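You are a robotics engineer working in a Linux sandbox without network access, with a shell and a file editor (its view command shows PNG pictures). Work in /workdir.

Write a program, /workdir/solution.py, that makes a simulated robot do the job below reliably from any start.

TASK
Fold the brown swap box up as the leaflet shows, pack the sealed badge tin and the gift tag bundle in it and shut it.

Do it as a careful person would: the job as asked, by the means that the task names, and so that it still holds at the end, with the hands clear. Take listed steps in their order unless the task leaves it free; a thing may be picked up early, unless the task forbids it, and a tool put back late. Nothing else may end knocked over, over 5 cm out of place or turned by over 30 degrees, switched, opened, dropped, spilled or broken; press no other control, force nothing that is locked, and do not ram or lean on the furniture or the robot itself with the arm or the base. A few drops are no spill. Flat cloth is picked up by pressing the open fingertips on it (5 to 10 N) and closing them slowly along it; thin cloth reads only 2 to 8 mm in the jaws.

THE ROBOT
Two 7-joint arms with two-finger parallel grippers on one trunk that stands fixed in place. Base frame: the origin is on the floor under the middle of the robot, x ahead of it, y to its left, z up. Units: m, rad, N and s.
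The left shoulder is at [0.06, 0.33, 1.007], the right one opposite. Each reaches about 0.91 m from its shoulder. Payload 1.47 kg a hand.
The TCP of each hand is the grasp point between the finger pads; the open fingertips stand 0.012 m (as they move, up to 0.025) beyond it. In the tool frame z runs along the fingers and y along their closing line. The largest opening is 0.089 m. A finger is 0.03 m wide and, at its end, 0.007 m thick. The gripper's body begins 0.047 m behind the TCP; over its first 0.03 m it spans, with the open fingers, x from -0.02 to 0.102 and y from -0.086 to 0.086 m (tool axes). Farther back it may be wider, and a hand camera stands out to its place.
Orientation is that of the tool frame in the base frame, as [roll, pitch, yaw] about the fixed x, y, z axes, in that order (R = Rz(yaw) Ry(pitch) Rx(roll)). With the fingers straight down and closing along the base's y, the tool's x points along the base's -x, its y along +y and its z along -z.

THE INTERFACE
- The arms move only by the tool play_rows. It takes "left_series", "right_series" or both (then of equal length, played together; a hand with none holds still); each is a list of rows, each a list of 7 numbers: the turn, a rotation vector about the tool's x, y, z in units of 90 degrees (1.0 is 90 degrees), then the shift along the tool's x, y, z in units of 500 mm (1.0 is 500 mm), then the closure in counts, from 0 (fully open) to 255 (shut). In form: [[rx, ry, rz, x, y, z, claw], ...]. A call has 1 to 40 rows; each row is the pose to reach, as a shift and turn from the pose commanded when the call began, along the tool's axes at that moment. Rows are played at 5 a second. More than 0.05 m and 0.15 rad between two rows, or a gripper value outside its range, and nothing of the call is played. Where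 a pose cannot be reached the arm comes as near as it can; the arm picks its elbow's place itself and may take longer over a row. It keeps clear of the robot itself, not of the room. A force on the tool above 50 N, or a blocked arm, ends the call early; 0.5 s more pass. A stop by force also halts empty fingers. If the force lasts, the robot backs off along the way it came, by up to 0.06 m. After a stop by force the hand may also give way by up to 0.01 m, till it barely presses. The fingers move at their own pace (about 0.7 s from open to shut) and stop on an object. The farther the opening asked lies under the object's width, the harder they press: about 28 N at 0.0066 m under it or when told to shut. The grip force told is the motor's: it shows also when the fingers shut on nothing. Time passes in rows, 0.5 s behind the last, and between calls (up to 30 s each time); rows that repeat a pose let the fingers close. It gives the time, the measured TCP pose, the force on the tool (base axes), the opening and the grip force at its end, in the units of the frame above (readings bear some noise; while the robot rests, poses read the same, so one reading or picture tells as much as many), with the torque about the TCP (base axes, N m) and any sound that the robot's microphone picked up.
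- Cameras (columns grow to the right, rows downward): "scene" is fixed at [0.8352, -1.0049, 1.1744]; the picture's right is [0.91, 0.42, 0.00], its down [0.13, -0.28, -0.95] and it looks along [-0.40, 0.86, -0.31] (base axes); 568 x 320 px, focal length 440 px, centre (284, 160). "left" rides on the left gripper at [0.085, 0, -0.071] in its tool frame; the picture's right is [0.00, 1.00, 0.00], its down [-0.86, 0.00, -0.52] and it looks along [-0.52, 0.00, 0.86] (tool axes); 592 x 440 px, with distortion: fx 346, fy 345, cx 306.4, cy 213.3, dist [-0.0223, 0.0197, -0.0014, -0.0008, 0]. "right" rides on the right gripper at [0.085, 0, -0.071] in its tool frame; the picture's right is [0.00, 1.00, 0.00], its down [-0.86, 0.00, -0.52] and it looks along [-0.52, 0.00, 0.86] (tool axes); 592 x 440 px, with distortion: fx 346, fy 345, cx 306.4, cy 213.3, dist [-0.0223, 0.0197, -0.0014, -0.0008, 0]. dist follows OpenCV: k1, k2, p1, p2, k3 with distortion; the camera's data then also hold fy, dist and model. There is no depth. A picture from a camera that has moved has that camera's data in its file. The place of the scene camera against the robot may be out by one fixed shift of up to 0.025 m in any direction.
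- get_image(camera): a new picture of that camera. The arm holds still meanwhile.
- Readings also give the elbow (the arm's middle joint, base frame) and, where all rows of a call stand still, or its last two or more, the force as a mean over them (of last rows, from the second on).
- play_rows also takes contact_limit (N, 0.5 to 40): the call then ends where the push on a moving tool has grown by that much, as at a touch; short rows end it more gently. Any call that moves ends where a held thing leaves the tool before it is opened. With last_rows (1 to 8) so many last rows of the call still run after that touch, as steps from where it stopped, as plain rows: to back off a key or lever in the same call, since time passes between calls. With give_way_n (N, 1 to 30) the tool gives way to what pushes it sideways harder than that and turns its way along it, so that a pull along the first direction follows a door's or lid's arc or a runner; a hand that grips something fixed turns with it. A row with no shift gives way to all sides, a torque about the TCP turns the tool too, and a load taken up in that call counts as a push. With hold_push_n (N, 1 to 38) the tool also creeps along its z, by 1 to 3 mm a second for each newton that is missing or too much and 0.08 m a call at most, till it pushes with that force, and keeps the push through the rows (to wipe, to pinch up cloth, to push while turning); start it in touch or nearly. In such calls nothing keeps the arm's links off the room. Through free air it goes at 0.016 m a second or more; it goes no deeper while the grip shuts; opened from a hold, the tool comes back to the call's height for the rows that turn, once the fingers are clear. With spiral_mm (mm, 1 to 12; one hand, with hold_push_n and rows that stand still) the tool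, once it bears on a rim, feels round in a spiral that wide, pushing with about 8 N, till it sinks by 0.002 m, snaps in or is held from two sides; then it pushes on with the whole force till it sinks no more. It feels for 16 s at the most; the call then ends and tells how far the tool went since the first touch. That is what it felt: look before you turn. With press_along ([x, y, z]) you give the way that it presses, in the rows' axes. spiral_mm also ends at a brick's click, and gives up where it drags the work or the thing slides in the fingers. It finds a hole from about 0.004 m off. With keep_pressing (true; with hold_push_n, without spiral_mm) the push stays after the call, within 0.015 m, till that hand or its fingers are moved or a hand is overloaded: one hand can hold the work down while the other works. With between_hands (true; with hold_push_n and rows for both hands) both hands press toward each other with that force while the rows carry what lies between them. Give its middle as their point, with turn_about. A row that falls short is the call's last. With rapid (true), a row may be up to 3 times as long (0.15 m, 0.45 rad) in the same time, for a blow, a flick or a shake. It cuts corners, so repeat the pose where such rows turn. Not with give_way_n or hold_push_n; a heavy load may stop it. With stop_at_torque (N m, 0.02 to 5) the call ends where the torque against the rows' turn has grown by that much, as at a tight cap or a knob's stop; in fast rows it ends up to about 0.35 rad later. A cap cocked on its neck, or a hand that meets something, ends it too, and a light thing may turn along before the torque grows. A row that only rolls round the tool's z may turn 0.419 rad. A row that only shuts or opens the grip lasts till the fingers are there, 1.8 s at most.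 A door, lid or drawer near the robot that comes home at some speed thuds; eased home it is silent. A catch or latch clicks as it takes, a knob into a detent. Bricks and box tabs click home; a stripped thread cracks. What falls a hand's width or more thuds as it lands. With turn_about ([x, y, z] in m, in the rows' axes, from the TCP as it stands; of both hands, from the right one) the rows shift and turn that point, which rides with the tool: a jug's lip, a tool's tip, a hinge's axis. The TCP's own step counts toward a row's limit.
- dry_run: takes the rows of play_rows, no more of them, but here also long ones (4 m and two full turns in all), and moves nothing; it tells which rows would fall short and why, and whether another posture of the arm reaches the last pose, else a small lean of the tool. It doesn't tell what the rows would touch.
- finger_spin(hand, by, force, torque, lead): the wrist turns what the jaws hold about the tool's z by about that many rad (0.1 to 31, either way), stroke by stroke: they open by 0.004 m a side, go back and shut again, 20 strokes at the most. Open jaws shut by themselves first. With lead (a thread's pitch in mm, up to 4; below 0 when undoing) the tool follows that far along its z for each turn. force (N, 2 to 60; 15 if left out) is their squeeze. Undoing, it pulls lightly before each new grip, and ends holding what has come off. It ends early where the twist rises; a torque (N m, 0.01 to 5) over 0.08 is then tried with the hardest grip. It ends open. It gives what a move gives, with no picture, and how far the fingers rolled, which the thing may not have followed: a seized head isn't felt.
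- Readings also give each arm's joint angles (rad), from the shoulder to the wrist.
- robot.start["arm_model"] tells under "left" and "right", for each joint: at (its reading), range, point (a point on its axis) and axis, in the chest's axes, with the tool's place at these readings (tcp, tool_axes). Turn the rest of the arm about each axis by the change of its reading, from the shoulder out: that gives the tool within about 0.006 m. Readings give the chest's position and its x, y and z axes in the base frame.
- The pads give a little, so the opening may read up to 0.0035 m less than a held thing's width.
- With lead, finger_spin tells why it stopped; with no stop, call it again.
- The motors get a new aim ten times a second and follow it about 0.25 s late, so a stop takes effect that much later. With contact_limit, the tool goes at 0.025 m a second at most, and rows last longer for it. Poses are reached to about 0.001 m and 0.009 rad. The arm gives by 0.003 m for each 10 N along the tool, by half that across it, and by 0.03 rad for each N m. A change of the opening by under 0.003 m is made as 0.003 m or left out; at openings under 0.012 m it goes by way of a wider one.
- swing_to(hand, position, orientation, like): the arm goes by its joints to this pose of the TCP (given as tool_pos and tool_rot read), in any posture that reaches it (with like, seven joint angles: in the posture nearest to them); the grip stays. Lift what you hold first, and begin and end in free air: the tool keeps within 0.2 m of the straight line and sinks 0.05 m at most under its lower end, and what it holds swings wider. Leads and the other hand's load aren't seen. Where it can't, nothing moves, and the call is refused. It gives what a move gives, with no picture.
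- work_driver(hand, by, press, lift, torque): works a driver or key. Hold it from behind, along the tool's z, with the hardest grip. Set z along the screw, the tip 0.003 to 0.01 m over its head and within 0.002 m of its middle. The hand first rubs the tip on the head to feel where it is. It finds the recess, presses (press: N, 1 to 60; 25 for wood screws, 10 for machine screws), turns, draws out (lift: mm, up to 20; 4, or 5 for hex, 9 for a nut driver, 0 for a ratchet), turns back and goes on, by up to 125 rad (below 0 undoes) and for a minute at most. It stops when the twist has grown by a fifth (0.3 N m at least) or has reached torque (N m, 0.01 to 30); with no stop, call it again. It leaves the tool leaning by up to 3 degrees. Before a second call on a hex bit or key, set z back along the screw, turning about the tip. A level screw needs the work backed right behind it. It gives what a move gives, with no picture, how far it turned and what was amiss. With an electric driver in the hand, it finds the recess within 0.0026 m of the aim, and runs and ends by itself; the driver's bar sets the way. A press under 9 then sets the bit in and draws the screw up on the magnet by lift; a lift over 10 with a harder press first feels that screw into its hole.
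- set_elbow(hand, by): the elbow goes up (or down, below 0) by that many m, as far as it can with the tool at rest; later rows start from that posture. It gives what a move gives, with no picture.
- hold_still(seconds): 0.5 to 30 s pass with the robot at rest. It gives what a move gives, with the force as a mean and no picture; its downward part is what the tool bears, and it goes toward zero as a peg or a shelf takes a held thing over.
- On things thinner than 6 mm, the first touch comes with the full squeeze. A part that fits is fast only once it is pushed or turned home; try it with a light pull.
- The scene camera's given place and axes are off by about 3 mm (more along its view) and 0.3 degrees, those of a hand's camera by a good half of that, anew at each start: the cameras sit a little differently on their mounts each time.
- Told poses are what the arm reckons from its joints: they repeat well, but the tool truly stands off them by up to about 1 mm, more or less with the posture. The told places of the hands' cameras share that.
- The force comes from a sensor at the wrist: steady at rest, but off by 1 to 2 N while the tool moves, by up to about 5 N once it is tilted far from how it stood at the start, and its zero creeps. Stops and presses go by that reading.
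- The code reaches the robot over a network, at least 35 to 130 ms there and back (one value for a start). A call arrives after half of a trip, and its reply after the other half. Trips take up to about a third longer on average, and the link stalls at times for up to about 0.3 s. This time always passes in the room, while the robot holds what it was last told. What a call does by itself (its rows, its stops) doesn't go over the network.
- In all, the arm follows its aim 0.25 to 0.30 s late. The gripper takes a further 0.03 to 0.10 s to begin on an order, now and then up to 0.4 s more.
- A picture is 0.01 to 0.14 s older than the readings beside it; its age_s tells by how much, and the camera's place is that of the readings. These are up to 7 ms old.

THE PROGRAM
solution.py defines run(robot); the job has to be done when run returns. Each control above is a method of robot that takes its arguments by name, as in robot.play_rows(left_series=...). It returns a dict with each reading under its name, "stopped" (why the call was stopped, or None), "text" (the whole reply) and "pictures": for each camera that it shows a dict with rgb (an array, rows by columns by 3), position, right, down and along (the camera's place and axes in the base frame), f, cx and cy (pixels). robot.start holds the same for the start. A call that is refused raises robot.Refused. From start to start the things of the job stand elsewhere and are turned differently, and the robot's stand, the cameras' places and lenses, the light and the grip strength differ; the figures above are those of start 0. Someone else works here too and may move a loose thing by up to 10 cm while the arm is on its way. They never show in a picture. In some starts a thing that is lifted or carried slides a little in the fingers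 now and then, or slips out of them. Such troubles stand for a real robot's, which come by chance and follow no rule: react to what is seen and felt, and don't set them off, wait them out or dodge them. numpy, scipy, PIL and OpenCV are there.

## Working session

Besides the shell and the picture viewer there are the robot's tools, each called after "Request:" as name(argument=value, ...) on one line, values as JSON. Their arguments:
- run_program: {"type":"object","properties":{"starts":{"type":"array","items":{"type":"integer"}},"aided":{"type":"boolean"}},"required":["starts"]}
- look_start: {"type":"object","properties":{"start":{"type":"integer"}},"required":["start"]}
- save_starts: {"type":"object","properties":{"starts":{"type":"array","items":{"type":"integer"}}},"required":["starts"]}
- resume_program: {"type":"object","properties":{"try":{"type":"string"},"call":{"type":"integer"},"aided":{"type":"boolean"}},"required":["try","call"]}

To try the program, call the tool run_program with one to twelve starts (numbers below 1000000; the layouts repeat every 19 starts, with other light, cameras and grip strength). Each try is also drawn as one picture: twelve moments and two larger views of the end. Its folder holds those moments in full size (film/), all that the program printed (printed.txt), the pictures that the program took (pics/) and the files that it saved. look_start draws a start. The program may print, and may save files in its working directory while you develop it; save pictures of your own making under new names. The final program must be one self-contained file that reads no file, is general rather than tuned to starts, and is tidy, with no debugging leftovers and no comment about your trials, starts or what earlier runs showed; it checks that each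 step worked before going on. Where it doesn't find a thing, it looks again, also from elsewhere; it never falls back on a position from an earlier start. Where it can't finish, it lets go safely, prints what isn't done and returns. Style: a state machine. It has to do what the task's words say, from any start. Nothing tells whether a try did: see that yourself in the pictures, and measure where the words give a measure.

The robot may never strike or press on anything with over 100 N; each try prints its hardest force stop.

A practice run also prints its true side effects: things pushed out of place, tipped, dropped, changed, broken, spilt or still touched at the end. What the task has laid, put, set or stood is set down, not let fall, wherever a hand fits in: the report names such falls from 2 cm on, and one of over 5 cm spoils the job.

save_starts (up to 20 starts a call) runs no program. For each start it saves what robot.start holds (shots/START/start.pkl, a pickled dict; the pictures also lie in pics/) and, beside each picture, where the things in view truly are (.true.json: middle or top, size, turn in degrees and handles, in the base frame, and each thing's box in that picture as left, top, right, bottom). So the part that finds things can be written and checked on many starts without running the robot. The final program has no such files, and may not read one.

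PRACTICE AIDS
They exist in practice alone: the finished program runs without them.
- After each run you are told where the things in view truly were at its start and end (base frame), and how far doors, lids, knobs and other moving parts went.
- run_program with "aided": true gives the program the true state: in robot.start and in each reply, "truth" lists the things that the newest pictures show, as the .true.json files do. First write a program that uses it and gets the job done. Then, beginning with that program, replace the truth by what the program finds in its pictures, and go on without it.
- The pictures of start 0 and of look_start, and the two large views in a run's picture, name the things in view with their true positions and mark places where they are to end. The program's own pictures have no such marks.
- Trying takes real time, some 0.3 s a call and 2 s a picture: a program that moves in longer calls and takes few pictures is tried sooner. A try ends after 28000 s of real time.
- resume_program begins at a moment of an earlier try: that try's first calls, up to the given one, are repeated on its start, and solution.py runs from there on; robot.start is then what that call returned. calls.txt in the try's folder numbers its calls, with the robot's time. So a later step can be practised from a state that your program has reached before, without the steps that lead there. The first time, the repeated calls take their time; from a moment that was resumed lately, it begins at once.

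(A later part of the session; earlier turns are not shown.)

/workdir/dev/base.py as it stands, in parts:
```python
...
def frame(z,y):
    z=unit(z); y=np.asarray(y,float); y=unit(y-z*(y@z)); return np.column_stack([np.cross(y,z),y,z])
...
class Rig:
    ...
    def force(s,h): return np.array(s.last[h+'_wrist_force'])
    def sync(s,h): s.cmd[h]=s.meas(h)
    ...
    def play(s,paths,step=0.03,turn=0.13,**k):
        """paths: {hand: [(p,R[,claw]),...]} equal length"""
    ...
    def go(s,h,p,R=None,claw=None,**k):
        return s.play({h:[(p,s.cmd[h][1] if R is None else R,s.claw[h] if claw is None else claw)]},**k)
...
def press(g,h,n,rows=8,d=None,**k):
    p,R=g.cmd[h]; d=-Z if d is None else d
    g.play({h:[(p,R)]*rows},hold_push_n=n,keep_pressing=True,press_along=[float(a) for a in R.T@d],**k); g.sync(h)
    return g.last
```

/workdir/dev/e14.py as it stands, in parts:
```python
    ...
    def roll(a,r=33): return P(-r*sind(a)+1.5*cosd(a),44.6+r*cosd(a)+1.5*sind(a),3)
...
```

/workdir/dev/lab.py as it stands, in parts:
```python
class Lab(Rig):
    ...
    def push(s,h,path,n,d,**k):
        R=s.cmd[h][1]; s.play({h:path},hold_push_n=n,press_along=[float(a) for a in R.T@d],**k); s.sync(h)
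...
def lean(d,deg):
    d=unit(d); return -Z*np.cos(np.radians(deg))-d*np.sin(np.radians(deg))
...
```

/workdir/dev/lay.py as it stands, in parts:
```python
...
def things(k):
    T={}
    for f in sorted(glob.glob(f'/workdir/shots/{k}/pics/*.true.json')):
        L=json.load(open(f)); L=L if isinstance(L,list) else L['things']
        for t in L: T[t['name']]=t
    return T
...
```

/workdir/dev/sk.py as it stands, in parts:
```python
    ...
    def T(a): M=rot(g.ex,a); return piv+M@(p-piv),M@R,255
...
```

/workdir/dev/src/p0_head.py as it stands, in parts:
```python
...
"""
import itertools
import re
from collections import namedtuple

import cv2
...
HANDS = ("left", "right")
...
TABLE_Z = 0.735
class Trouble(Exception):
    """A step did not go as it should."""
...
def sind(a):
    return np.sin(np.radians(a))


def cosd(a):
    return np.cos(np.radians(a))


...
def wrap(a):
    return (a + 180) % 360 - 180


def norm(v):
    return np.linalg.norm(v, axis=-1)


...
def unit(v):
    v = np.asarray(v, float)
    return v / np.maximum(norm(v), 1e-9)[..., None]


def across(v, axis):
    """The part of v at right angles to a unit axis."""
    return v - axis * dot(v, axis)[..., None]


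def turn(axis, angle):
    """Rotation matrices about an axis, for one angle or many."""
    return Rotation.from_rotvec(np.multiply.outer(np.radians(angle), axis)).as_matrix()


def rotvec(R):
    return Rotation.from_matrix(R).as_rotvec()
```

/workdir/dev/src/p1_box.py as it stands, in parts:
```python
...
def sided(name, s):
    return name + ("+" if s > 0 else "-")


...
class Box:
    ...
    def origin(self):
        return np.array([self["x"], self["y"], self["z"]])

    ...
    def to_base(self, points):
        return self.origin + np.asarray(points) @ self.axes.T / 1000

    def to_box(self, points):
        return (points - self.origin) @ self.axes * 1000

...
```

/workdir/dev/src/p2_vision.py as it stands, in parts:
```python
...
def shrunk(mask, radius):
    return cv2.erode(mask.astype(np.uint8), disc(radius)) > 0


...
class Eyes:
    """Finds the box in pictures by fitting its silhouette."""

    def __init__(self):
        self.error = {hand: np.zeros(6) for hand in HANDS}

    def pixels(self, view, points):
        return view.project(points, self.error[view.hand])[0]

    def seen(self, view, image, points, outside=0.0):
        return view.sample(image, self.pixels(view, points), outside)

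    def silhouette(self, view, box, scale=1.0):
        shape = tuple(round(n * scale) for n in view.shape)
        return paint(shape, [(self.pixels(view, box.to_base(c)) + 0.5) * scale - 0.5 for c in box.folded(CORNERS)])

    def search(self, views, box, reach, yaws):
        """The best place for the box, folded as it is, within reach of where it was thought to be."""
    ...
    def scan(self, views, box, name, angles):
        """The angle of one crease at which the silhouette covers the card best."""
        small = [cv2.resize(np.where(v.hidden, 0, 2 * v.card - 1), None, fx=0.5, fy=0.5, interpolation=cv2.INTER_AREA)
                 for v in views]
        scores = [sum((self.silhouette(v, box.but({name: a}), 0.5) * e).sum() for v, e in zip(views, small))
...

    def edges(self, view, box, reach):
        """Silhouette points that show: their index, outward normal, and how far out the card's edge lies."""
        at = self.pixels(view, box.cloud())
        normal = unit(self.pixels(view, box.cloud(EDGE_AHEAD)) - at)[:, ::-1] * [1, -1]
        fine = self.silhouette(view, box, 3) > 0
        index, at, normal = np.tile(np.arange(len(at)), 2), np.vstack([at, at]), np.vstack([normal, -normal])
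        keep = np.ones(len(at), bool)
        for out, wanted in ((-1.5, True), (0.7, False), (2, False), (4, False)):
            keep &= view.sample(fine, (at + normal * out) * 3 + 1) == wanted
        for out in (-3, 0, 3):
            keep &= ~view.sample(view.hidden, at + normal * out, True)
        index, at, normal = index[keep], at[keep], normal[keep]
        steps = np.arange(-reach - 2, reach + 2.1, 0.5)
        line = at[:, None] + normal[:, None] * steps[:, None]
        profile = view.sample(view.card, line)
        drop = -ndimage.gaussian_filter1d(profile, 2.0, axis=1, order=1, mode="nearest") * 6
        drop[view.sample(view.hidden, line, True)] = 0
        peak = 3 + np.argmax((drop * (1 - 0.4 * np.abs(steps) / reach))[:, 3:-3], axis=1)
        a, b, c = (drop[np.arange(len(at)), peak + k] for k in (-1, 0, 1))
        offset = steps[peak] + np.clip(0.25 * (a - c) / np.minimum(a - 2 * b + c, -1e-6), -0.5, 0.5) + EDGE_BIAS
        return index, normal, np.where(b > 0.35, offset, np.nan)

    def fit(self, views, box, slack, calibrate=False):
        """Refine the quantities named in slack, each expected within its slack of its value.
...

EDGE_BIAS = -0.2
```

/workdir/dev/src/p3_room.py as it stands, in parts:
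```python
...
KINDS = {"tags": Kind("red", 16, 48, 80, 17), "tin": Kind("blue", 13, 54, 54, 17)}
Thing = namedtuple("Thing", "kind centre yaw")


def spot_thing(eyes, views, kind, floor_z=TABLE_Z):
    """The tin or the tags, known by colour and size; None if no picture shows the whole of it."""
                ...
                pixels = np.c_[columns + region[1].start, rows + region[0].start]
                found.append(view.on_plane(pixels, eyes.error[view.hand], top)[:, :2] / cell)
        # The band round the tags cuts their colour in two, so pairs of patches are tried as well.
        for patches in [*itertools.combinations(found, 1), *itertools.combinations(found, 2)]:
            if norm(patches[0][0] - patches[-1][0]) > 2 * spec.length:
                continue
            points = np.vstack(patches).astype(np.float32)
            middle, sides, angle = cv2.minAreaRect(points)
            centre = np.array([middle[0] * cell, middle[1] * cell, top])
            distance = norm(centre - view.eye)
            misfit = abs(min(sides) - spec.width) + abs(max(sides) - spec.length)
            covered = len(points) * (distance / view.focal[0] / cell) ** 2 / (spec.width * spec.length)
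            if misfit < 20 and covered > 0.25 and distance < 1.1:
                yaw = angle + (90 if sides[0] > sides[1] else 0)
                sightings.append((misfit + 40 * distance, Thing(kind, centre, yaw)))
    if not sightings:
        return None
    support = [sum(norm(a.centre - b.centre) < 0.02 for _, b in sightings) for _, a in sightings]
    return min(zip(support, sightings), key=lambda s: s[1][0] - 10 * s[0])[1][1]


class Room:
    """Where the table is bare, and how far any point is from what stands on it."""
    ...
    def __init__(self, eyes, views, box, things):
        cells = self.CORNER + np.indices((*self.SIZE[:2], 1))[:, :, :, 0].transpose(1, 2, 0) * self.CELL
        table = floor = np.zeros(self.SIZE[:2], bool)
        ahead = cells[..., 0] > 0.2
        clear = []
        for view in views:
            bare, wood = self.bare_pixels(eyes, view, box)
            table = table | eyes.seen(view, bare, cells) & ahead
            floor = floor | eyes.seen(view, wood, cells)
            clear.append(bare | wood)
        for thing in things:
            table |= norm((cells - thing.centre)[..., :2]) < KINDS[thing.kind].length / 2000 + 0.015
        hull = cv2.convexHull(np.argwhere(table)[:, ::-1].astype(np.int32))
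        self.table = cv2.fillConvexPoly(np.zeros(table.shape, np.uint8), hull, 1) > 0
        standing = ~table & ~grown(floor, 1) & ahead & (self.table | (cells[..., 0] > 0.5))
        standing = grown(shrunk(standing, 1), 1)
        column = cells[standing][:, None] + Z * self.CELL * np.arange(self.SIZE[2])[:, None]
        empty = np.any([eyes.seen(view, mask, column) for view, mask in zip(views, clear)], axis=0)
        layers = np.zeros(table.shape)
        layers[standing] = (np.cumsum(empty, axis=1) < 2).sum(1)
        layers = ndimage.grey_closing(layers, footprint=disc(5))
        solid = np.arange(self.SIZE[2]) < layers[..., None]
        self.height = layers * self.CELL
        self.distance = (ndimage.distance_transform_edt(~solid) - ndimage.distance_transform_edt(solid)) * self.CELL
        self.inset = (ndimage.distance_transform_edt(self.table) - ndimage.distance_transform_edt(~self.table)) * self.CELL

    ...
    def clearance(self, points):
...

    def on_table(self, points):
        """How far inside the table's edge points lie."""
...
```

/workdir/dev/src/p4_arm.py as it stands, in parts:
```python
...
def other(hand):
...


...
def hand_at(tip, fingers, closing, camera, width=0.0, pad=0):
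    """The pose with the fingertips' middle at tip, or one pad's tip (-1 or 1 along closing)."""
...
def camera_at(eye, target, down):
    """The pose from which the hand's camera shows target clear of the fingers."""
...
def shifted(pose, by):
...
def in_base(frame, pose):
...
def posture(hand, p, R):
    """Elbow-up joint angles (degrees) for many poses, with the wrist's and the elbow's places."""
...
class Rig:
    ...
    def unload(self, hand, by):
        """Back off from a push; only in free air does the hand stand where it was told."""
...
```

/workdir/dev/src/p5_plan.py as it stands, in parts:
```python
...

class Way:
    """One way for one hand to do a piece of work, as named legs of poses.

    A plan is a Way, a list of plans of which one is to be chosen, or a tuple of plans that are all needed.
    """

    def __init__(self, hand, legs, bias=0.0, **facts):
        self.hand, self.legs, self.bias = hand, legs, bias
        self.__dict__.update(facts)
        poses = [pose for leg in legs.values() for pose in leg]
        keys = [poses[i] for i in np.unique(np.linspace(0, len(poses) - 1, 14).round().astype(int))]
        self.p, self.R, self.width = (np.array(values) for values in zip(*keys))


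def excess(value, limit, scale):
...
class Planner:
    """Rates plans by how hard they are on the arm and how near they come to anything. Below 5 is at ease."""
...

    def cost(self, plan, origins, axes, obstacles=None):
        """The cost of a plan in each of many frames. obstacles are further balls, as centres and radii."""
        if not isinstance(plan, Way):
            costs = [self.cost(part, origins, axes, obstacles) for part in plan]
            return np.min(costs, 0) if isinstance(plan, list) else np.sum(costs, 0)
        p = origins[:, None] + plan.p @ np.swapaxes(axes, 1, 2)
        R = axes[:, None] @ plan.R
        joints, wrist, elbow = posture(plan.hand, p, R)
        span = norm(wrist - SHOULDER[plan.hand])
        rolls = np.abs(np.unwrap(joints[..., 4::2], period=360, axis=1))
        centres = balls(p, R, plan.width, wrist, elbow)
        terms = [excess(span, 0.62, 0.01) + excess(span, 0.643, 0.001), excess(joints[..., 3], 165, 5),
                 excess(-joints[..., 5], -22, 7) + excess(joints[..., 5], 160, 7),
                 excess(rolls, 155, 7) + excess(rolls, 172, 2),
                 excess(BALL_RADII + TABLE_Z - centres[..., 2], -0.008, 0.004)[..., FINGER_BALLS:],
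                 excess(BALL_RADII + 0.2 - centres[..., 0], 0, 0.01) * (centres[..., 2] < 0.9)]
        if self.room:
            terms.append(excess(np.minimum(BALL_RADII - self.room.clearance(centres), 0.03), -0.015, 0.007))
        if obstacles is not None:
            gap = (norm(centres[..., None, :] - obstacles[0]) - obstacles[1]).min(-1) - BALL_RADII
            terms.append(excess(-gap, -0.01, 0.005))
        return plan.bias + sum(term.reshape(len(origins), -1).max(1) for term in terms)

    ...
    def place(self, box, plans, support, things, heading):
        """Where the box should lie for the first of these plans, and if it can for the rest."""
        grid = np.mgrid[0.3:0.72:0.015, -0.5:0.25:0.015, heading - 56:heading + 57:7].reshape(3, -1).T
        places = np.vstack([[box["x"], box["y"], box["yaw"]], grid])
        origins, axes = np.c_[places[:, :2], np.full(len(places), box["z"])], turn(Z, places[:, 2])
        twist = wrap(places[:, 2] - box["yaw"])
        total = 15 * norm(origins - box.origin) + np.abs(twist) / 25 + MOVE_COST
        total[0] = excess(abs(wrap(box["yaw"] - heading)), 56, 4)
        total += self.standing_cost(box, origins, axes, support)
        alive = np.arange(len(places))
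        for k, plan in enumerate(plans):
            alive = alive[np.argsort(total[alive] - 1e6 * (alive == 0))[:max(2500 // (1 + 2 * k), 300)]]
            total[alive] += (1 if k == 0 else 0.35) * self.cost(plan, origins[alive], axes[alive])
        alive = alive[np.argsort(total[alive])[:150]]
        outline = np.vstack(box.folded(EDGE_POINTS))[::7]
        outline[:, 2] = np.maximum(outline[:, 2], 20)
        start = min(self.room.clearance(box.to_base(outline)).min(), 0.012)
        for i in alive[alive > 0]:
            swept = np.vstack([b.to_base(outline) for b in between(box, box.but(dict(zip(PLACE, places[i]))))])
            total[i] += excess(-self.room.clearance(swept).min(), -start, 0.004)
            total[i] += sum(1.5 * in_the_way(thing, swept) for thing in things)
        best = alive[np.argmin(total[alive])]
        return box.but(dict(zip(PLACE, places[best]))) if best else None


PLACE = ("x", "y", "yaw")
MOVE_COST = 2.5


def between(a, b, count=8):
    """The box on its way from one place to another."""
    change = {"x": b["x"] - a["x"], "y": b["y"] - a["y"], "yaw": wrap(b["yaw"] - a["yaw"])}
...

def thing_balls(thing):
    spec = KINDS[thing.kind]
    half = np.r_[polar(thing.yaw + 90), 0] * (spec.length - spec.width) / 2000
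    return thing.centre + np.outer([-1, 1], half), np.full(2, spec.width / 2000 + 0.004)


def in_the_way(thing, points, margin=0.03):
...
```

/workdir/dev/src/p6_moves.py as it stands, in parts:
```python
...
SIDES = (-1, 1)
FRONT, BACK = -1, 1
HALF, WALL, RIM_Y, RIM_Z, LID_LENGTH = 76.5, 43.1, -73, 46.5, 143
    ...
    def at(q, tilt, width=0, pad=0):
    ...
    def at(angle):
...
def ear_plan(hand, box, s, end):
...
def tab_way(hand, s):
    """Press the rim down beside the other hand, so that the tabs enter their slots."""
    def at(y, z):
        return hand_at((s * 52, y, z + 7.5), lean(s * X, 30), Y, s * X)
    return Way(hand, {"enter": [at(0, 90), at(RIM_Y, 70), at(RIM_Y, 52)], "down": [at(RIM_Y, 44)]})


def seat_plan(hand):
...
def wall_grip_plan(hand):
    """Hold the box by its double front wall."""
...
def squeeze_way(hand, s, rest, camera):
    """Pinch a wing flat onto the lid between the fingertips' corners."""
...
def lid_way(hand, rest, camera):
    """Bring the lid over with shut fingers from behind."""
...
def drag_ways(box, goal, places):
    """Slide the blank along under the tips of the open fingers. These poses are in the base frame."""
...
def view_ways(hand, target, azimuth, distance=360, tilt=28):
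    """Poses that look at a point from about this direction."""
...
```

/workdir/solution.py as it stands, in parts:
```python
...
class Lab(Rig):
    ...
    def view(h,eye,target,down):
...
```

View /workdir/start0/pics/000_scene.png

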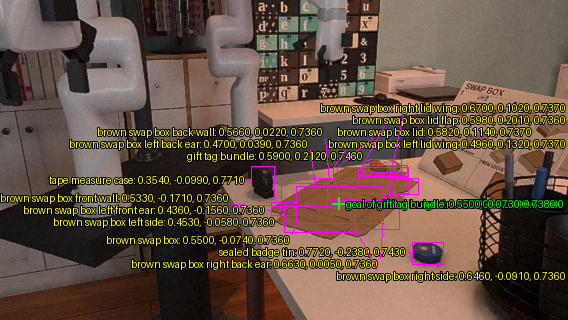

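```bash
cd /workdir/dev/src && python3 - <<'EOF'
import re
def sub(f,a,b,n=1):
    s=open(f).read(); assert a in s,(f,a); open(f,'w').write(s.replace(a,b) if n==0 else s.replace(a,b,n))
# Thing becomes a frame
sub('p3_room.py','''Thing = namedtuple("Thing", "kind centre yaw")
''','''

class Thing(namedtuple("Thing", "kind origin yaw")):
    """The tin or the tags. Its frame stands under its middle, with x across its width."""

    @property
    def axes(self):
        return turn(Z, self.yaw)

    @property
    def balls(self):
        spec = KINDS[self.kind]
        half = self.axes[:, 1] * (spec.length - spec.width) / 2000
        return np.c_[self.origin + np.outer([-1, 0, 1], half) + 0.004 * Z, np.full(3, spec.width / 2000 + 0.003)]

    def gap(self, points):
        """How far the nearest of these points is from it, seen from above."""
        return (norm((points[..., None, :] - self.balls[:, :3])[..., :2]) - self.balls[:, 3]).min((-1, -2))
''')
sub('p3_room.py','''            centre = np.array([middle[0] * cell, middle[1] * cell, top])
            distance = norm(centre - view.eye)''','''            origin = np.array([middle[0] * cell, middle[1] * cell, floor_z])
            distance = norm(origin - view.eye)''')
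sub('p3_room.py','Thing(kind, centre, yaw)','Thing(kind, origin, yaw)')
sub('p3_room.py','norm(a.centre - b.centre)','norm(a.origin - b.origin)')
sub('p3_room.py','(cells - thing.centre)','(cells - thing.origin)')
s=open('p5_plan.py').read()
s=s[:s.index('def thing_balls')].rstrip()+'\n'
s=s.replace('''            gap = (norm(centres[..., None, :] - obstacles[0]) - obstacles[1]).min(-1) - BALL_RADII''','''            gap = (norm(centres[..., None, :] - obstacles[:, :3]) - obstacles[:, 3]).min(-1) - BALL_RADII''')
s=s.replace('obstacles are further balls, as centres and radii.','obstacles are further balls, as rows of x, y, z, radius.')
s=s.replace('sum(1.5 * in_the_way(thing, swept) for thing in things)','sum(1.5 * (thing.gap(swept) < 0.03) for thing in things)')
s=s.replace('''PLACE = ("x", "y", "yaw")
MOVE_COST = 2.5


''','')
s=s.replace('''class Way:''','''PLACE = ("x", "y", "yaw")
MOVE_COST = 2.5
BASE = Box(z=0.0)


class Way:''',1)
s=s.replace('if obstacles is not None:','if len(obstacles):').replace('obstacles=None','obstacles=()')
open('p5_plan.py','w').write(s)
s=open('p2_vision.py').read()
s=s[:s.index('\n\nEDGE_BIAS = -0.2')].rstrip()+'\n'
s=s.replace('+ EDGE_BIAS','- self.BLUR_SHIFT').replace('''fitting its silhouette."""

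''','''fitting its silhouette."""

    BLUR_SHIFT = 0.2

''')
s=s.replace('''    def edges(self, view, box, reach):''','''    def agreement(self, view, box):
        """The share of the box's silhouette, near its outline, where the picture shows card."""
        shape = self.silhouette(view, box) > 0
        band = shrunk(shape, 6) & ~shrunk(shape, 40) & ~view.hidden
        return (view.card[band] > 0.4).mean() if band.sum() > 2000 else 1.0

    def edges(self, view, box, reach):''')
open('p2_vision.py','w').write(s)
sub('p6_moves.py','''    return Way(hand, {"enter": [at(0, 90), at(RIM_Y, 70), at(RIM_Y, 52)], "down": [at(RIM_Y, 44)]})''',
'''    return Way(hand, {"over": [hand_at((0, 80, 120), -Z, X, Y, 66), at(0, 90), at(RIM_Y, 70), at(RIM_Y, 52)],
                      "down": [at(RIM_Y, 44)]})''')
EOF
cat >> p6_moves.py <<'EOF'


def park_ways(hand):
    side = np.sign(SHOULDER[hand][1])
    return [Way(hand, {"park": [hand_at((x, side * y, 1040), -Z, Y, X, OPEN)]}, bias)
            for x, y, bias in ((270, 560, 0), (200, 620, 1), (330, 450, 2))]


# ---------------------------------------------------------------- carrying the tin and the tags

SLOTS = {"tags": (28, 0, 0), "tin": (-31, 2, 90)}


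def grasp_way(hand, kind, tilt):
    """Take a thing across its width, in its own frame. The hand leans so that both pads stay level."""
    tip = Y * 8 * sind(tilt) + Z * (5 + 15 * abs(sind(tilt)))
    pose = hand_at(tip, lean(-Y, tilt), X, Y, KINDS[kind].width)
    wide = pose._replace(width=OPEN - 4)
    return Way(hand, {"over": [shifted(wide, 75 * Z)], "down": [wide]}, abs(tilt) / 15, grasp=pose, tilt=tilt)


def slots(kind, box, s):
    x, y, yaw = SLOTS[kind]
    return [Thing(kind, box.to_base([s * x, y, THICK]), box["yaw"] + yaw + half) for half in (0, 180)]


def box_balls(box):
    cloud = box.cloud()[::3]
    cloud = cloud[cloud[:, 2] > TABLE_Z + 0.008]
    return np.c_[cloud, np.zeros(len(cloud))]


def carry_ways(way, start, goal, box, room):
    """Paths from one place to another that keep the thing level and just clear of what it passes."""
    cloud, ways = box.cloud(), []
    t = np.linspace(0, 1, 13)[:, None]
    middle, aside = (start.origin + goal.origin) / 2, np.cross(Z, unit(goal.origin - start.origin))
    twist = wrap(goal.yaw - start.yaw)
    for bulge, spin in itertools.product(np.arange(-0.6, 0.61, 0.1), (twist, twist - 360 * np.sign(twist))):
        path = (1 - t) ** 2 * start.origin + 2 * t * (1 - t) * (middle + aside * bulge) + t ** 2 * goal.origin
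        under = np.where(norm((path[:, None] - cloud)[..., :2]) < 0.08, cloud[:, 2], 0).max(1)
        path[:, 2] = ndimage.maximum_filter1d(np.maximum(under + 0.012, TABLE_Z + 0.028), 3)
        poses = [in_base(Thing(start.kind, p, start.yaw + spin * k), way.grasp) for p, k in zip(path, t[:, 0])]
        bias = ((path[:, 2].max() - TABLE_Z) / 0.04 + abs(bulge) / 0.15 + abs(spin) / 180
                + excess(-room.clearance(path[2:-2]).min(), -0.06, 0.008) + excess(-room.on_table(path).min(), -0.02, 0.01))
        ways.append(Way(way.hand, {"carry": poses}, bias, heights=path[:, 2]))
    return ways
EOF
cat > p7_bench.py <<'EOF'


# ---------------------------------------------------------------- seeing and moving at the table

POSE_SLACK = {"x": 0.012, "y": 0.012, "yaw": 4}


class Bench:
    """What is known of the table, and the moves that all steps share."""

    def __init__(self, robot):
        self.rig, self.eyes, self.planner = Rig(robot), Eyes(), Planner(None)
        self.box = None
        self.things = {}
        self.busy, self.parked = set(), set()

    def obstacles(self, hand):
        """The other arm while it is at work, as balls."""
        if other(hand) not in self.busy:
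            return ()
        p, R, width = self.rig.pose(other(hand))
        _, wrist, elbow = posture(other(hand), p[None], R[None])
        return np.c_[balls(p[None], R[None], [width], wrist, elbow)[0], BALL_RADII + 0.025]

    def choose(self, plan, frame, obstacles=(), limit=60):
        cost, chosen = self.planner.choose(plan, frame, obstacles)
        if cost > limit:
            raise Trouble("there is no room for this move")
        return chosen

    def raised(self, hand, pose):
        """The pose drawn up clear of the box, and a little toward its shoulder to spare its reach."""
        top = self.box.cloud(CORNERS)[:, 2].max() + 0.06 if self.box else 0
        rise = max(0, top - pose.p[2], TABLE_Z + 0.14 - pose.p[2])
        return pose._replace(p=pose.p + rise * (Z + 0.25 * unit(across(SHOULDER[hand] - pose.p, Z))))

    def fly(self, hand, pose):
        """Go through free air to above a pose."""
        self.park(other(hand))
        self.swing(hand, self.raised(hand, pose))
        self.parked.discard(hand)

    def swing(self, hand, pose):
        aim = self.rig.aim[hand]
        clear = self.raised(hand, aim)
        if clear.p[2] > aim.p[2] + 0.005:
            self.rig.go(hand, shifted(aim, min(60, (clear.p[2] - aim.p[2]) * 1000) * Z), clear)
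        self.rig.swing(hand, pose)
        if abs(self.rig.aim[hand].width - pose.width) > 3:
            self.rig.grip(hand, pose.width)

    def park(self, hand):
        if hand not in self.parked | self.busy:
            self.swing(hand, self.choose(park_ways(hand), BASE, self.obstacles(hand), np.inf).legs["park"][0])
            self.parked.add(hand)

    def picture(self, hand, target, aside=0, **options):
        """Look at a point from the side of the hand's shoulder."""
        toward = SHOULDER[hand] - target
        azimuth = np.degrees(np.arctan2(toward[1], toward[0])) + aside
        way = self.choose(view_ways(hand, target * 1000, azimuth, **options), BASE, self.obstacles(hand), np.inf)
        self.fly(hand, way.legs["view"][0])
        return self.rig.view(hand)

    def middle(self):
        cloud = self.box.cloud(CORNERS)
        return (cloud.min(0) + cloud.max(0)) / 2 * [0.6, 0.6, 1] + self.box.origin * [0.4, 0.4, 0]

    def measure(self, views, creases):
        """Find the box anew, and the angles of the creases named, each among the angles given for it."""
        slack = {**POSE_SLACK, **{name: 6 for name in self.bent(creases)}}
        box = self.box
        for reach, twist in ((0.024, 6), (0.13, 40)):
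            for name, angles in creases.items():
                box = self.eyes.scan(views, box, name, angles)
            box = self.eyes.search(views, box, reach, box["yaw"] + np.arange(-twist, twist + 1, 2))
            for name, angles in creases.items():
                box = self.eyes.scan(views, box, name, angles)
            box, match, _ = self.eyes.fit(views, box, slack)
            if match > 0.6:
                self.box = box
                return
        raise Trouble("the box does not look as it should")

    def bent(self, creases):
        """The creases that are free to spring, and so are measured along with the box's place."""
        return [name for name in HINGES if (name in creases or abs(self.box[name]) > 8) and name not in self.fixed]

    fixed = ()

    def glance(self, hand, **options):
        self.measure([self.picture(hand, self.middle())], options.get("creases", {}))

    def expect(self, angles):
        self.box = self.box.but(angles)

    def leg(self, way, name):
        return [in_base(self.box, pose) for pose in way.legs[name]]

    def follow(self, way, name, step=30, **options):
        return self.rig.go(way.hand, *self.leg(way, name), step=step, **options)

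    def approach(self, way, name, step=30):
        """Come down to a leg from free air, after seeing that the box is still there."""
        first, *rest = self.leg(way, name)
        self.fly(way.hand, first)
        if not self.busy and self.eyes.agreement(self.rig.view(way.hand), self.box) < 0.6:
            raise Trouble("the box is not where it was")
        self.rig.go(way.hand, first)
        self.rig.go(way.hand, *rest, step=step)

    def hold(self, way, force):
        """Press the box down and keep it so."""
        self.approach(way, "over")
        self.follow(way, "down", 2, contact_limit=3)
        self.busy.add(way.hand)
        self.rig.press(way.hand, force, 10, keep_pressing=True)

    def let_up(self, hand):
        self.rig.unload(hand, 40 * Z)
        self.busy.discard(hand)

    def pinch(self, hand, least, most):
        width = self.rig.grip(hand, 0)
        if not least <= width <= most:
            raise Trouble(f"the fingers shut to {width:.1f} mm, so they missed the card")

    def grip_wall(self, way):
        self.approach(way, "enter")
        self.busy.add(way.hand)
        self.follow(way, "grip")
        self.pinch(way.hand, 6.5, 13)

    def release_wall(self, hand):
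        self.rig.grip(hand, 35)
        self.let_up(hand)

    def lift_edge(self, way, force, top):
        """Push on a flat panel's edge toward its crease, and raise it by friction."""
        rig, hand, outward = self.rig, way.hand, self.box.axes @ way.outward
        self.approach(way, "beside")
        self.follow(way, "touch", 2, contact_limit=5)
        rig.press(hand, 4, 3)
        rig.go(hand, shifted(rig.aim[hand], -6 * outward))
        rig.press(hand, force, 4, unit(-outward - 0.1 * Z))
        rig.press(hand, force, 4, -outward)
        low, angle = rig.aim[hand].p[2], 0
        for _ in range(20):
            slope = angle + np.degrees(2.25 / way.length)
            ahead, along = Z * cosd(slope) - outward * sind(slope), -outward * cosd(slope) - Z * sind(slope)
            rig.push(hand, force, along, [shifted(rig.aim[hand], 4.5 * ahead)], step=1.5)
            angle = np.degrees(np.arcsin(np.clip((rig.aim[hand].p[2] - low) * 1000 / way.length, -1, 1)))
            if angle >= top or -rig.force(hand) @ along < force / 2:
                break
        rig.unload(hand, outward * (way.length * (1 - cosd(angle)) + 20) + 8 * Z)
        return angle

    def withdraw(self, hand):
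        """Let go of whatever the hand is at, and draw back along the fingers."""
        rig = self.rig
        gripping = rig.pose(hand).width > rig.aim[hand].width + 1.5
        rig.sync(hand)
        self.busy.discard(hand)
        if gripping:
            rig.grip(hand, min(rig.pose(hand).width + 22, OPEN))
        if self.raised(hand, rig.aim[hand]).p[2] > rig.aim[hand].p[2] + 0.01:
            rig.unload(hand, 10 * Z - 45 * rig.aim[hand].R[:, 2])


# ---------------------------------------------------------------- the folding steps

def span(low, high, step=6):
    return np.arange(low, high + 1, step)


def fold_side(bench, plan, s):
    (hold, way), name = plan, sided("side", s)
    bench.hold(hold, 28)
    bench.glance(way.hand)
    if bench.box[name] < 14:
        bench.expect({name: 0.44 * bench.lift_edge(way, 13, 48)})
        bench.glance(way.hand, creases={name: span(0, 40, 4)})
        if bench.box[name] < 10:
            raise Trouble("the side's edge did not rise")
    bench.approach(way, "enter", 10)
    bench.follow(way, "sweep")
    bench.expect({name: 68})
    bench.follow(way, "return")
    bench.let_up(hold.hand)


def fold_ears(bench, plan, end):
    hold, *ways = plan
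    bench.hold(hold, 12)
    bench.glance(ways[0].hand)
    for s in SIDES:
        name = sided("front ear" if end == FRONT else "back ear", s)
        if bench.box[name] < 60:
            way = bench.choose(ear_plan(ways[0].hand, bench.box, s, end), bench.box, limit=np.inf)
            bench.approach(way, "enter")
            bench.follow(way, "sweep")
            bench.expect({name: 80})
            bench.follow(way, "leave")
    bench.let_up(hold.hand)


def lift_front(bench, plan):
    hold, way = plan
    bench.hold(hold, 28)
    bench.glance(way.hand)
    if bench.box["inner"] + bench.box["rim"] + bench.box["front"] < 25:
        bench.expect({"inner": 0.55 * bench.lift_edge(way, 14, 55), "rim": 4, "front": 2})
        bench.glance(way.hand, creases={"inner": span(0, 60)})
        if bench.box["inner"] + bench.box["rim"] + bench.box["front"] < 18:
            raise Trouble("the inner wall's edge did not rise")
    bench.approach(way, "enter", 8)
    bench.follow(way, "grip")
    bench.pinch(way.hand, 0.8, 6)
    bench.follow(way, "swing")
    bench.expect({"front": 44, "rim": 3, "inner": 30})
    bench.follow(way, "leave")
    bench.let_up(hold.hand)


LOCKED = {"front": 90, "rim": 86, "inner": 94, "side-": 88, "side+": 88, "front ear-": 90, "front ear+": 90}


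def lock_front(bench, plan):
    upright, (rim, roll, tab), _ = plan
    rig, front, back = bench.rig, roll.hand, upright.hand
    bench.approach(upright, "over")
    bench.busy.add(back)
    bench.follow(upright, "down", 4)
    rig.press(back, 20, keep_pressing=True)
    bench.expect({"side-": 92, "side+": 92})
    bench.glance(front)
    bench.approach(rim, "enter")
    bench.follow(rim, "raise", 5)
    bench.follow(rim, "bend", 2)
    bench.follow(rim, "leave")
    bench.expect({"rim": 30})
    bench.glance(front, creases={"front": span(20, 80), "inner": span(10, 90)})
    bench.approach(roll, "enter")
    bench.follow(roll, "roll", 5)
    bench.busy.add(front)
    bench.follow(roll, "pinch", 5)
    bench.expect(LOCKED)
    rig.unload(back, 40 * Z)
    bench.follow(tab, "over")
    bench.follow(tab, "down", 3)
    rig.press(back, 20, keep_pressing=True)
    bench.pinch(front, 6.5, 13)
    rig.grip(front, 30)
    bench.let_up(back)
    bench.let_up(front)


def seat_front(bench, way):
    bench.hold(way, 26)
    bench.let_up(way.hand)
    bench.fixed = tuple(LOCKED)


def raise_back(bench, plan):
    grip, way = plan
    rig, front = bench.rig, grip.hand
    bench.grip_wall(grip)
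    bench.glance(way.hand)
    level, pivot = rig.aim[front], bench.box.to_base([0, -78, 0])

    def tipped(angle):
        R = turn(bench.box.axes[:, 0], angle)
        return Pose(pivot + R @ (level.p - pivot), R @ level.R, 0)

    rig.go(front, *map(tipped, (4, 8, 12)))
    bench.approach(way, "enter")
    rig.play({front: [tipped(a) for a in (8, 4, 0, 0)], way.hand: bench.leg(way, "take")})
    bench.follow(way, "swing")
    bench.expect({"back": 38, "lid": 8})
    bench.follow(way, "leave")
    bench.park(way.hand)
    bench.release_wall(front)


def fold_wing(bench, plan, s):
    (grip, twist, squeeze), name = plan, sided("wing", s)
    hand = twist.hand
    bench.grip_wall(grip)
    if bench.box[name] < 40:
        bench.glance(hand)
        bench.approach(twist, "enter")
        bench.follow(twist, "grip")
        bench.pinch(hand, 0.8, 6)
        bench.follow(twist, "twist")
        bench.expect({name: 58})
        bench.follow(twist, "leave")
    bench.glance(hand)
    bench.approach(squeeze, "enter")
    bench.follow(squeeze, "fold", 5)
    bench.follow(squeeze, "grip")
    bench.pinch(hand, 2, 12)
    bench.expect({name: 92})
    bench.follow(squeeze, "leave")
    bench.park(hand)
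    bench.release_wall(grip.hand)


def fold_flap(bench, plan):
    grip, way = plan
    bench.grip_wall(grip)
    bench.glance(way.hand)
    bench.approach(way, "enter")
    bench.follow(way, "grip")
    bench.pinch(way.hand, 0.8, 6)
    bench.follow(way, "twist")
    bench.expect({"flap": 48})
    bench.follow(way, "leave")
    bench.park(way.hand)
    bench.release_wall(grip.hand)


SHUT = {"back": 88, "lid": 92, "flap": 84, "back ear-": 90, "back ear+": 90}


def shut_lid(bench, plan):
    hold, lid, blade = plan
    rig, front = bench.rig, hold.hand
    bench.hold(hold, 10)
    bench.glance(lid.hand)
    bench.approach(lid, "enter")
    bench.busy.add(lid.hand)
    bench.follow(lid, "raise")
    bench.follow(lid, "lower", 5)
    rig.unload(front, bench.box.axes @ [0, -5, 20])
    rig.go(front, shifted(rig.aim[front], bench.box.axes @ [0, -50, 0]))
    bench.follow(blade, "enter")
    bench.follow(blade, "push", 4)
    bench.follow(lid, "tuck", 3)
    bench.follow(blade, "leave")
    bench.follow(lid, "shut", 3)
    bench.expect(SHUT)
    bench.follow(lid, "leave", 8)
    bench.busy.clear()
EOF
cat > p8_job.py <<'EOF'


# ---------------------------------------------------------------- the job

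Step = namedtuple("Step", "name plan work creases done")


def steps():
    """The leaflet's steps, then the packing and the shutting. done tells from the box whether a step holds."""
    def side(s):
        name = sided("side", s)
        return Step(f"fold the {'right' if s > 0 else 'left'} side up", partial(side_plan, s=s), partial(fold_side, s=s),
                    {name: span(0, 96)}, lambda box: box[name] > 50)

    def ears(end, name):
        names = [sided(name, s) for s in SIDES]
        return Step(f"fold the {name}s in", partial(ears_plan, end=end), partial(fold_ears, end=end),
                    {n: span(0, 90, 10) for n in names}, lambda box: all(box[n] > 60 for n in names))

    def wing(s):
        name = sided("wing", s)
        return Step(f"fold the {'right' if s > 0 else 'left'} wing", partial(wing_plan, s=s), partial(fold_wing, s=s),
                    {name: span(0, 102)}, lambda box: box[name] > 78)

    return [
        side(-1), side(1), ears(FRONT, "front ear"), ears(BACK, "back ear"),
        Step("raise the front wall", front_plan, lift_front, {"front": span(0, 66), "inner": span(0, 66)},
             lambda box: box["front"] > 25),
        Step("roll the inner wall in", lock_plan, lock_front, {"front": span(24, 90), "inner": span(10, 94)},
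             lambda box: box["front"] > 80 and box["inner"] > 80),
        Step("press the tabs home", lambda hands, box: seat_plan(hands[FRONT]), seat_front, {}, None),
        Step("raise the back wall", back_plan, raise_back, {"back": span(0, 60, 4), "lid": span(0, 40, 4)},
             lambda box: box["back"] > 24),
        wing(-1), wing(1),
        Step("fold the flap", flap_plan, fold_flap, {"flap": span(0, 90)}, lambda box: box["flap"] > 30),
        Step("pack the tags", None, "tags", {}, None),
        Step("pack the tin", None, "tin", {}, None),
        Step("shut the lid", shut_plan, shut_lid, {"back": span(28, 88), "lid": span(2, 92)},
             lambda box: box["back"] + box["lid"] > 172),
    ]


class State(enum.Enum):
    SURVEY = enum.auto()
    ARRANGE = enum.auto()
    WORK = enum.auto()
    INSPECT = enum.auto()
    RECOVER = enum.auto()
    FINISH = enum.auto()
    END = enum.auto()


class Job(Bench):
    """Each state is a method that returns the next state."""

    MOST_TROUBLES = 5

    def __init__(self, robot):
        super().__init__(robot)
        self.todo = steps()
        self.hands, self.heading, self.slot_side = {}, 0, 1
        self.troubles = self.moves = 0
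        self.worked = False
        self.carrying = None
        self.packed = set()

    def run(self):
        state = State.SURVEY
        while state is not State.END:
            try:
                state = getattr(self, state.name.lower())()
            except Trouble as trouble:
                self.troubles += 1
                print(f"Trying to {self.todo[0].name if self.todo else 'finish'}: {trouble}")
                state = State.RECOVER

    def overview(self):
        views = []
        for hand in HANDS:
            side = np.sign(SHOULDER[hand][1])
            self.parked.add(other(hand))
            self.fly(hand, camera_at(np.array([330, side * 360, 1310]), np.array([630, side * 220, 735]), -X))
            views.append(self.rig.view(hand))
        self.parked.clear()
        return views

    def spot_things(self, views, kinds):
        for kind in kinds:
            self.things[kind] = spot_thing(self.eyes, views, kind) or self.things.get(kind)
        self.things = {kind: thing for kind, thing in self.things.items() if thing}

    def survey(self):
        views = self.overview()
        box = self.eyes.search(views, Box(0.55, -0.1), 0.45, np.arange(0, 360, 5))
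        self.box, match, _ = self.eyes.fit(views, box, POSE_SLACK)
        if match < 0.5:
            self.box = None
            raise Trouble("the blank is not to be seen")
        self.spot_things(views, KINDS)
        self.planner = Planner(Room(self.eyes, views, self.box, self.things.values()))
        for hand in HANDS:
            views += [self.picture(hand, self.middle(), aside, distance=410, tilt=22) for aside in (-50, 50)]
        self.box, match, _ = self.eyes.fit(views, self.box, POSE_SLACK, calibrate=True)
        self.spot_things(views, KINDS)
        self.planner = Planner(Room(self.eyes, views, self.box, self.things.values()))
        self.heading = 0 if cosd(self.box["yaw"]) > 0 else 180
        self.hands = dict(zip((BACK, FRONT), HANDS[::-1] if self.heading else HANDS))
        return State.ARRANGE

    def loose(self):
        return [thing for kind, thing in self.things.items() if kind not in self.packed]

    def support(self):
        """The points of the box that have to lie over the table."""
        names = ["floor"] + [n for n in ("side-", "side+", "front", "inner") if self.box[n] < 25 and not self.fixed]
        return np.vstack([CORNERS[name] for name in names]) * [1, 1, 0]

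    def arrange(self):
        """Make room for the next step: put the things aside and slide the box to where the arms work well."""
        step = self.todo[0]
        if step.plan is None or self.moves >= 5:
            return State.WORK
        plans = [s.plan(self.hands, self.box) for s in self.todo if s.plan]
        goal = self.planner.place(self.box, plans, self.support(), self.loose(), self.heading)
        swept = np.vstack([box.cloud() for box in between(self.box, goal or self.box)])
        for thing in self.loose():
            bother = (self.planner.choose(plans[0], goal or self.box, thing.balls)[0]
                      - self.planner.choose(plans[0], goal or self.box)[0])
            if thing.gap(swept) < 0.02 or bother > 2:
                self.moves += 1
                self.put_aside(thing.kind, swept)
                return State.INSPECT
        if not goal:
            return State.WORK
        self.moves += 1
        (self.slide if self.fixed else self.drag)(goal)
        return State.INSPECT

    def drag(self, goal):
        places = (0, 30) if self.box["side-"] + self.box["side+"] > 30 else (0, 30, 60, 100)
        way = self.choose(drag_ways(self.box, goal, places), BASE)
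        rig, hand = self.rig, way.hand
        self.fly(hand, way.legs["over"][0])
        rig.go(hand, *way.legs["over"])
        rig.go(hand, *way.legs["down"], step=2, contact_limit=4)
        rig.press(hand, 7, 4)
        sunk = (rig.aim[hand].p[2] - way.legs["slide"][0].p[2]) * 1000
        rig.push(hand, 7, -Z, [shifted(pose, sunk * Z) for pose in way.legs["slide"]], step=8, spin=3)
        self.box = goal
        self.let_up(hand)

    def slide(self, goal):
        ways = [Way(way.hand, {"slide": [in_base(box, way.legs["grip"][0]) for box in between(self.box, goal)]}, grip=way)
                for way in wall_grip_plan(self.hands[FRONT])]
        way = self.choose(ways, BASE)
        self.grip_wall(way.grip)
        self.rig.go(way.hand, *[pose._replace(width=0) for pose in way.legs["slide"]], step=12, spin=4)
        self.box = goal
        self.release_wall(way.hand)

    def work(self):
        step = self.todo[0]
        self.worked = True
        if step.plan:
            loose = np.vstack([np.zeros((0, 4))] + [thing.balls for thing in self.loose()])
            step.work(self, self.choose(step.plan(self.hands, self.box), self.box, loose, 200))
        else:
            self.pack(step.work)
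        self.finished = True
        return State.INSPECT

    finished = False

    def inspect(self):
        """Look at the box with both hands off it, and go on to the next step if this one holds."""
        step = self.todo[0]
        views = [self.picture(hand, self.middle()) for hand in sorted(HANDS, key=lambda h: h in self.parked)]
        self.measure(views, step.creases if self.worked else {})
        self.spot_things(views, KINDS)
        worked, finished = self.worked, self.finished
        self.worked = self.finished = False
        if step.plan is None:
            held = self.is_packed(step.work)
        else:
            held = step.done(self.box) if step.done else finished
        if held:
            self.todo.pop(0)
            self.troubles = self.moves = 0
        elif finished and step.plan:
            self.troubles += 1
            print(f"The try to {step.name} did not hold.")
        if not self.todo or self.troubles > self.MOST_TROUBLES:
            return State.FINISH
        return State.ARRANGE

    def recover(self):
        if self.troubles > self.MOST_TROUBLES + 3:
            return State.FINISH
        if self.carrying:
            self.set_down(self.carrying)
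        for hand in sorted(HANDS, key=lambda h: h in self.busy):
            self.withdraw(hand)
        if self.troubles > self.MOST_TROUBLES or not self.todo:
            return State.FINISH
        return State.INSPECT if self.hands else State.SURVEY

    def finish(self):
        for hand in HANDS:
            with contextlib.suppress(Trouble):
                self.park(hand)
        if self.todo:
            print("Not done: " + "; ".join(step.name for step in self.todo) + ".")
        else:
            print("The box is folded, packed and shut.")
        return State.END

    # the tin and the tags

    def is_packed(self, kind):
        thing = self.things.get(kind)
        inside = thing and (np.abs(self.box.to_box(thing.balls[:, :3])[:, :2]) + thing.balls[:, 3:] * 1000
                            < (72, 68)).all()
        (self.packed.add if inside else self.packed.discard)(kind)
        return inside

    def locate(self, kind):
        """Where a thing lies now; if it is not where it was, it is looked for all over the table."""
        if kind not in self.things:
            self.spot_things(self.overview(), [kind])
        for hand, x, y in (("left", 0.5, 0.3), ("right", 0.5, -0.3), ("left", 0.75, 0.1), ("right", 0.75, -0.2),
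                           ("right", 0.55, -0.6), ("left", 0.55, 0.55)):
            if kind not in self.things:
                self.spot_things([self.picture(hand, np.array([x, y, TABLE_Z]), distance=500, tilt=35)], [kind])
        if kind not in self.things:
            raise Trouble(f"the {kind} cannot be seen")
        return self.things[kind]

    def around(self, kind):
        return np.vstack([box_balls(self.box)] + [t.balls for k, t in self.things.items() if k != kind])

    def best_transfer(self, kind, goals, penalties, tilts, obstacles):
        """The cheapest grasp that suits both the thing and one of its goals: cost, way, the thing's frame, goal."""
        thing = self.locate(kind)
        starts = [thing._replace(yaw=thing.yaw + a) for a in range(0, 360, 180 if kind == "tags" else 15)]
        options = []
        for hand, tilt in itertools.product(HANDS, tilts):
            way = grasp_way(hand, kind, tilt)
            pick = self.planner.cost(way, *frames(starts), self.around(kind))
            put = self.planner.cost(way, *frames(goals), obstacles) + penalties - way.bias
            options.append((pick.min() + put.min(), way, starts[pick.argmin()], goals[put.argmin()]))
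        return min(options, key=lambda option: option[0])

    def put_aside(self, kind, keep_clear):
        """Set a thing down on bare table, away from the box but handy for packing."""
        thing, room = self.locate(kind), self.planner.room
        spots = np.mgrid[0.26:0.76:0.025, -0.6:0.6:0.025, TABLE_Z:TABLE_Z + 0.001:1].reshape(3, -1).T
        spots = spots[(room.on_table(spots) > 0.07) & (room.clearance(spots + 0.02 * Z) > 0.075)]
        taken = np.vstack([keep_clear[::9]] + [t.balls[:, :3] for k, t in self.things.items() if k != kind])
        gap = norm((spots[:, None] - taken)[..., :2]).min(1)
        reach = np.min([norm((spots - SHOULDER[hand])[:, :2]) for hand in HANDS], 0)
        penalty = (excess(-gap, -0.14, 0.025) + excess(-gap, -0.08, 0.005) + excess(reach, 0.58, 0.03)
                   + 8 * norm(spots - thing.origin) + 4 * norm(spots - self.box.origin))
        best = np.argsort(penalty)[:40]
        if not len(best):
            raise Trouble("there is no bare place on the table")
        yaws = np.arange(0, 360, 30)
        goals = [Thing(kind, spots[i], yaw) for i in best for yaw in yaws]
        self.transfer(*self.best_transfer(kind, goals, np.repeat(penalty[best], len(yaws)), (0, -15, 15, 30, 45, 58), ()))

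    def pack(self, kind):
        if not self.packed:
            self.slot_side = 1 if self.box.to_box(self.locate("tags").origin - self.locate("tin").origin
                                                  + self.box.origin)[0] > 0 else -1
        option = self.best_transfer(kind, slots(kind, self.box, self.slot_side), 0, (0, -12, 12), ())
        if option[0] > 12 and self.moves < 2:
            self.moves += 1
            self.put_aside(kind, self.box.cloud())
        else:
            self.transfer(*option)

    def sight(self, hand, thing, floor_z):
        """The thing as the hand's camera shows it now, turned as near as can be to how it was thought to lie."""
        seen = spot_thing(self.eyes, [self.rig.view(hand)], thing.kind, floor_z)
        twist = seen and (wrap(2 * (seen.yaw - thing.yaw)) / 2 if thing.kind == "tags" else 0)
        return seen and seen._replace(yaw=thing.yaw + twist)

    def transfer(self, cost, way, thing, goal):
        rig, hand, kind, width = self.rig, way.hand, thing.kind, KINDS[thing.kind].width
        if cost > 80:
            raise Trouble(f"the {kind} cannot be reached")
        self.fly(hand, in_base(thing, way.legs["over"][0]))
        rig.go(hand, in_base(thing, way.legs["over"][0]))
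        seen = self.sight(hand, thing, thing.origin[2])
        if not seen:
            del self.things[kind]
            raise Trouble(f"the {kind} is gone from its place")
        self.things[kind] = seen
        if norm(seen.origin - thing.origin) > 0.02 or abs(seen.yaw - thing.yaw) > 15:
            return
        above = in_base(seen, shifted(way.legs["down"][0], 22 * Z))
        rig.go(hand, above)
        if rig.go(hand, in_base(seen, way.legs["down"][0]), step=5, contact_limit=6) and (
                above.p[2] - rig.aim[hand].p[2] < 0.016):
            raise Trouble(f"the fingers landed on something beside the {kind}")
        if abs(rig.grip(hand, width - 7) - (width - 1.5)) > 3.5:
            raise Trouble(f"the fingers missed the {kind}")
        self.carrying = hand
        path = self.choose(carry_ways(way, seen, goal, self.box, self.planner.room), BASE, limit=np.inf)
        rig.go(hand, *[pose._replace(width=width - 7) for pose in path.legs["carry"]], step=20, spin=6, carrying=True)
        held = self.sight(hand, goal, path.heights[-1])
        if held and norm((held.origin - goal.origin)[:2]) < 0.04:
            p, R, w = rig.aim[hand]
            twist = turn(Z, goal.yaw - held.yaw)
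            rig.go(hand, Pose(goal.origin * [1, 1, 0] + held.origin * Z + twist @ (p - held.origin), twist @ R, w),
                   carrying=True)
        if rig.pose(hand).width < width - 5.5:
            raise Trouble(f"the {kind} slipped out")
        rig.go(hand, shifted(rig.aim[hand], (goal.origin[2] + 0.018 - path.heights[-1]) * 1000 * Z), step=12, carrying=True)
        self.things[kind] = goal
        self.set_down(hand)

    def set_down(self, hand):
        """Lower what the hand carries until it rests, then let go."""
        rig, self.carrying = self.rig, None
        if rig.pose(hand).width > rig.aim[hand].width + 2:
            rig.go(hand, shifted(rig.aim[hand], (TABLE_Z + 0.008 - rig.aim[hand].p[2]) * 1000 * Z), step=3, contact_limit=4)
            rig.grip(hand, rig.pose(hand).width + 14)
        self.let_up(hand)


def frames(things):
    return np.array([t.origin for t in things]), turn(Z, [t.yaw for t in things])


def run(robot):
    Job(robot).run()
EOF
python3 - <<'EOF'
s=open('/workdir/dev/src/p0_head.py').read()
s=s.replace('import itertools\nimport re\nfrom collections import namedtuple\n','import contextlib\nimport enum\nimport itertools\nimport re\nfrom collections import namedtuple\nfrom functools import partial\n')
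open('/workdir/dev/src/p0_head.py','w').write(s)
EOF
cd ..; cat > build.sh <<'EOF'
#!/bin/bash
# build.sh [debug]
cd /workdir/dev
cat src/p*.py > ../solution.py
[ "$1" = debug ] && cat debug.py >> ../solution.py
python3 -m py_compile ../solution.py && wc -l ../solution.py
EOF
chmod +x build.sh
cat > t9.py <<'EOF'
# compare ported poses with the experiments'
import numpy as np
old={}
exec(open('base.py').read()+open('kin.py').read()+open('lab.py').read()+open('sk.py').read(),old)
exec(open('off.py').read())
np.set_printoptions(precision=2,suppress=True,linewidth=200)
class G(old['Lab']):
    def __init__(s): s.o=np.zeros(3); s.B=np.eye(3)
g=G()
def cmp(t,a,b): print(t,np.round((a.p-b[0])*1000,1),round(np.degrees(norm(rotvec(a.R.T@b[1]))),1),round(a.width-(1-b[2]/255)*88.7,1))
for s in (-1,1):
    w=squeeze_way('left',s,(38,8),1)
    cmp('sq',w.legs['fold'][2],old['sq_pose'](g,48,10,s,-27,95,28,cam=lambda e,N:e))
    cmp('sq',w.legs['enter'][0],old['sq_pose'](g,30,4,s,-12,55,28,gap=14,back=75,cam=lambda e,N:e))
    cmp('sq',w.legs['fold'][-1],old['sq_pose'](g,48,10,s,-28,170,28,cam=lambda e,N:e))
w=lid_way('left',(38,9),X)
cmp('lid',w.legs['enter'][0],old['lid_tip2'](g,26,9,135,58,gap=14)); cmp('lid',w.legs['lower'][2],old['lid_tip2'](g,90,68,50,40)); cmp('lid',w.legs['raise'][3],old['lid_tip2'](g,74,16,105,55))
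EOF
python3 t9.py
```

```text
sq [0. 0. 0.] 0.0 0.0
sq [0. 0. 0.] 0.0 0.0
sq [0. 0. 0.] 0.0 0.0
sq [0. 0. 0.] 0.0 0.0
sq [0. 0. 0.] 0.0 0.0
sq [0. 0. 0.] 0.0 0.0
lid [0. 0. 0.] 0.0 0.0
lid [0. 0. 0.] 0.0 0.0
lid [0. 0. 0.] 0.0 0.0
```

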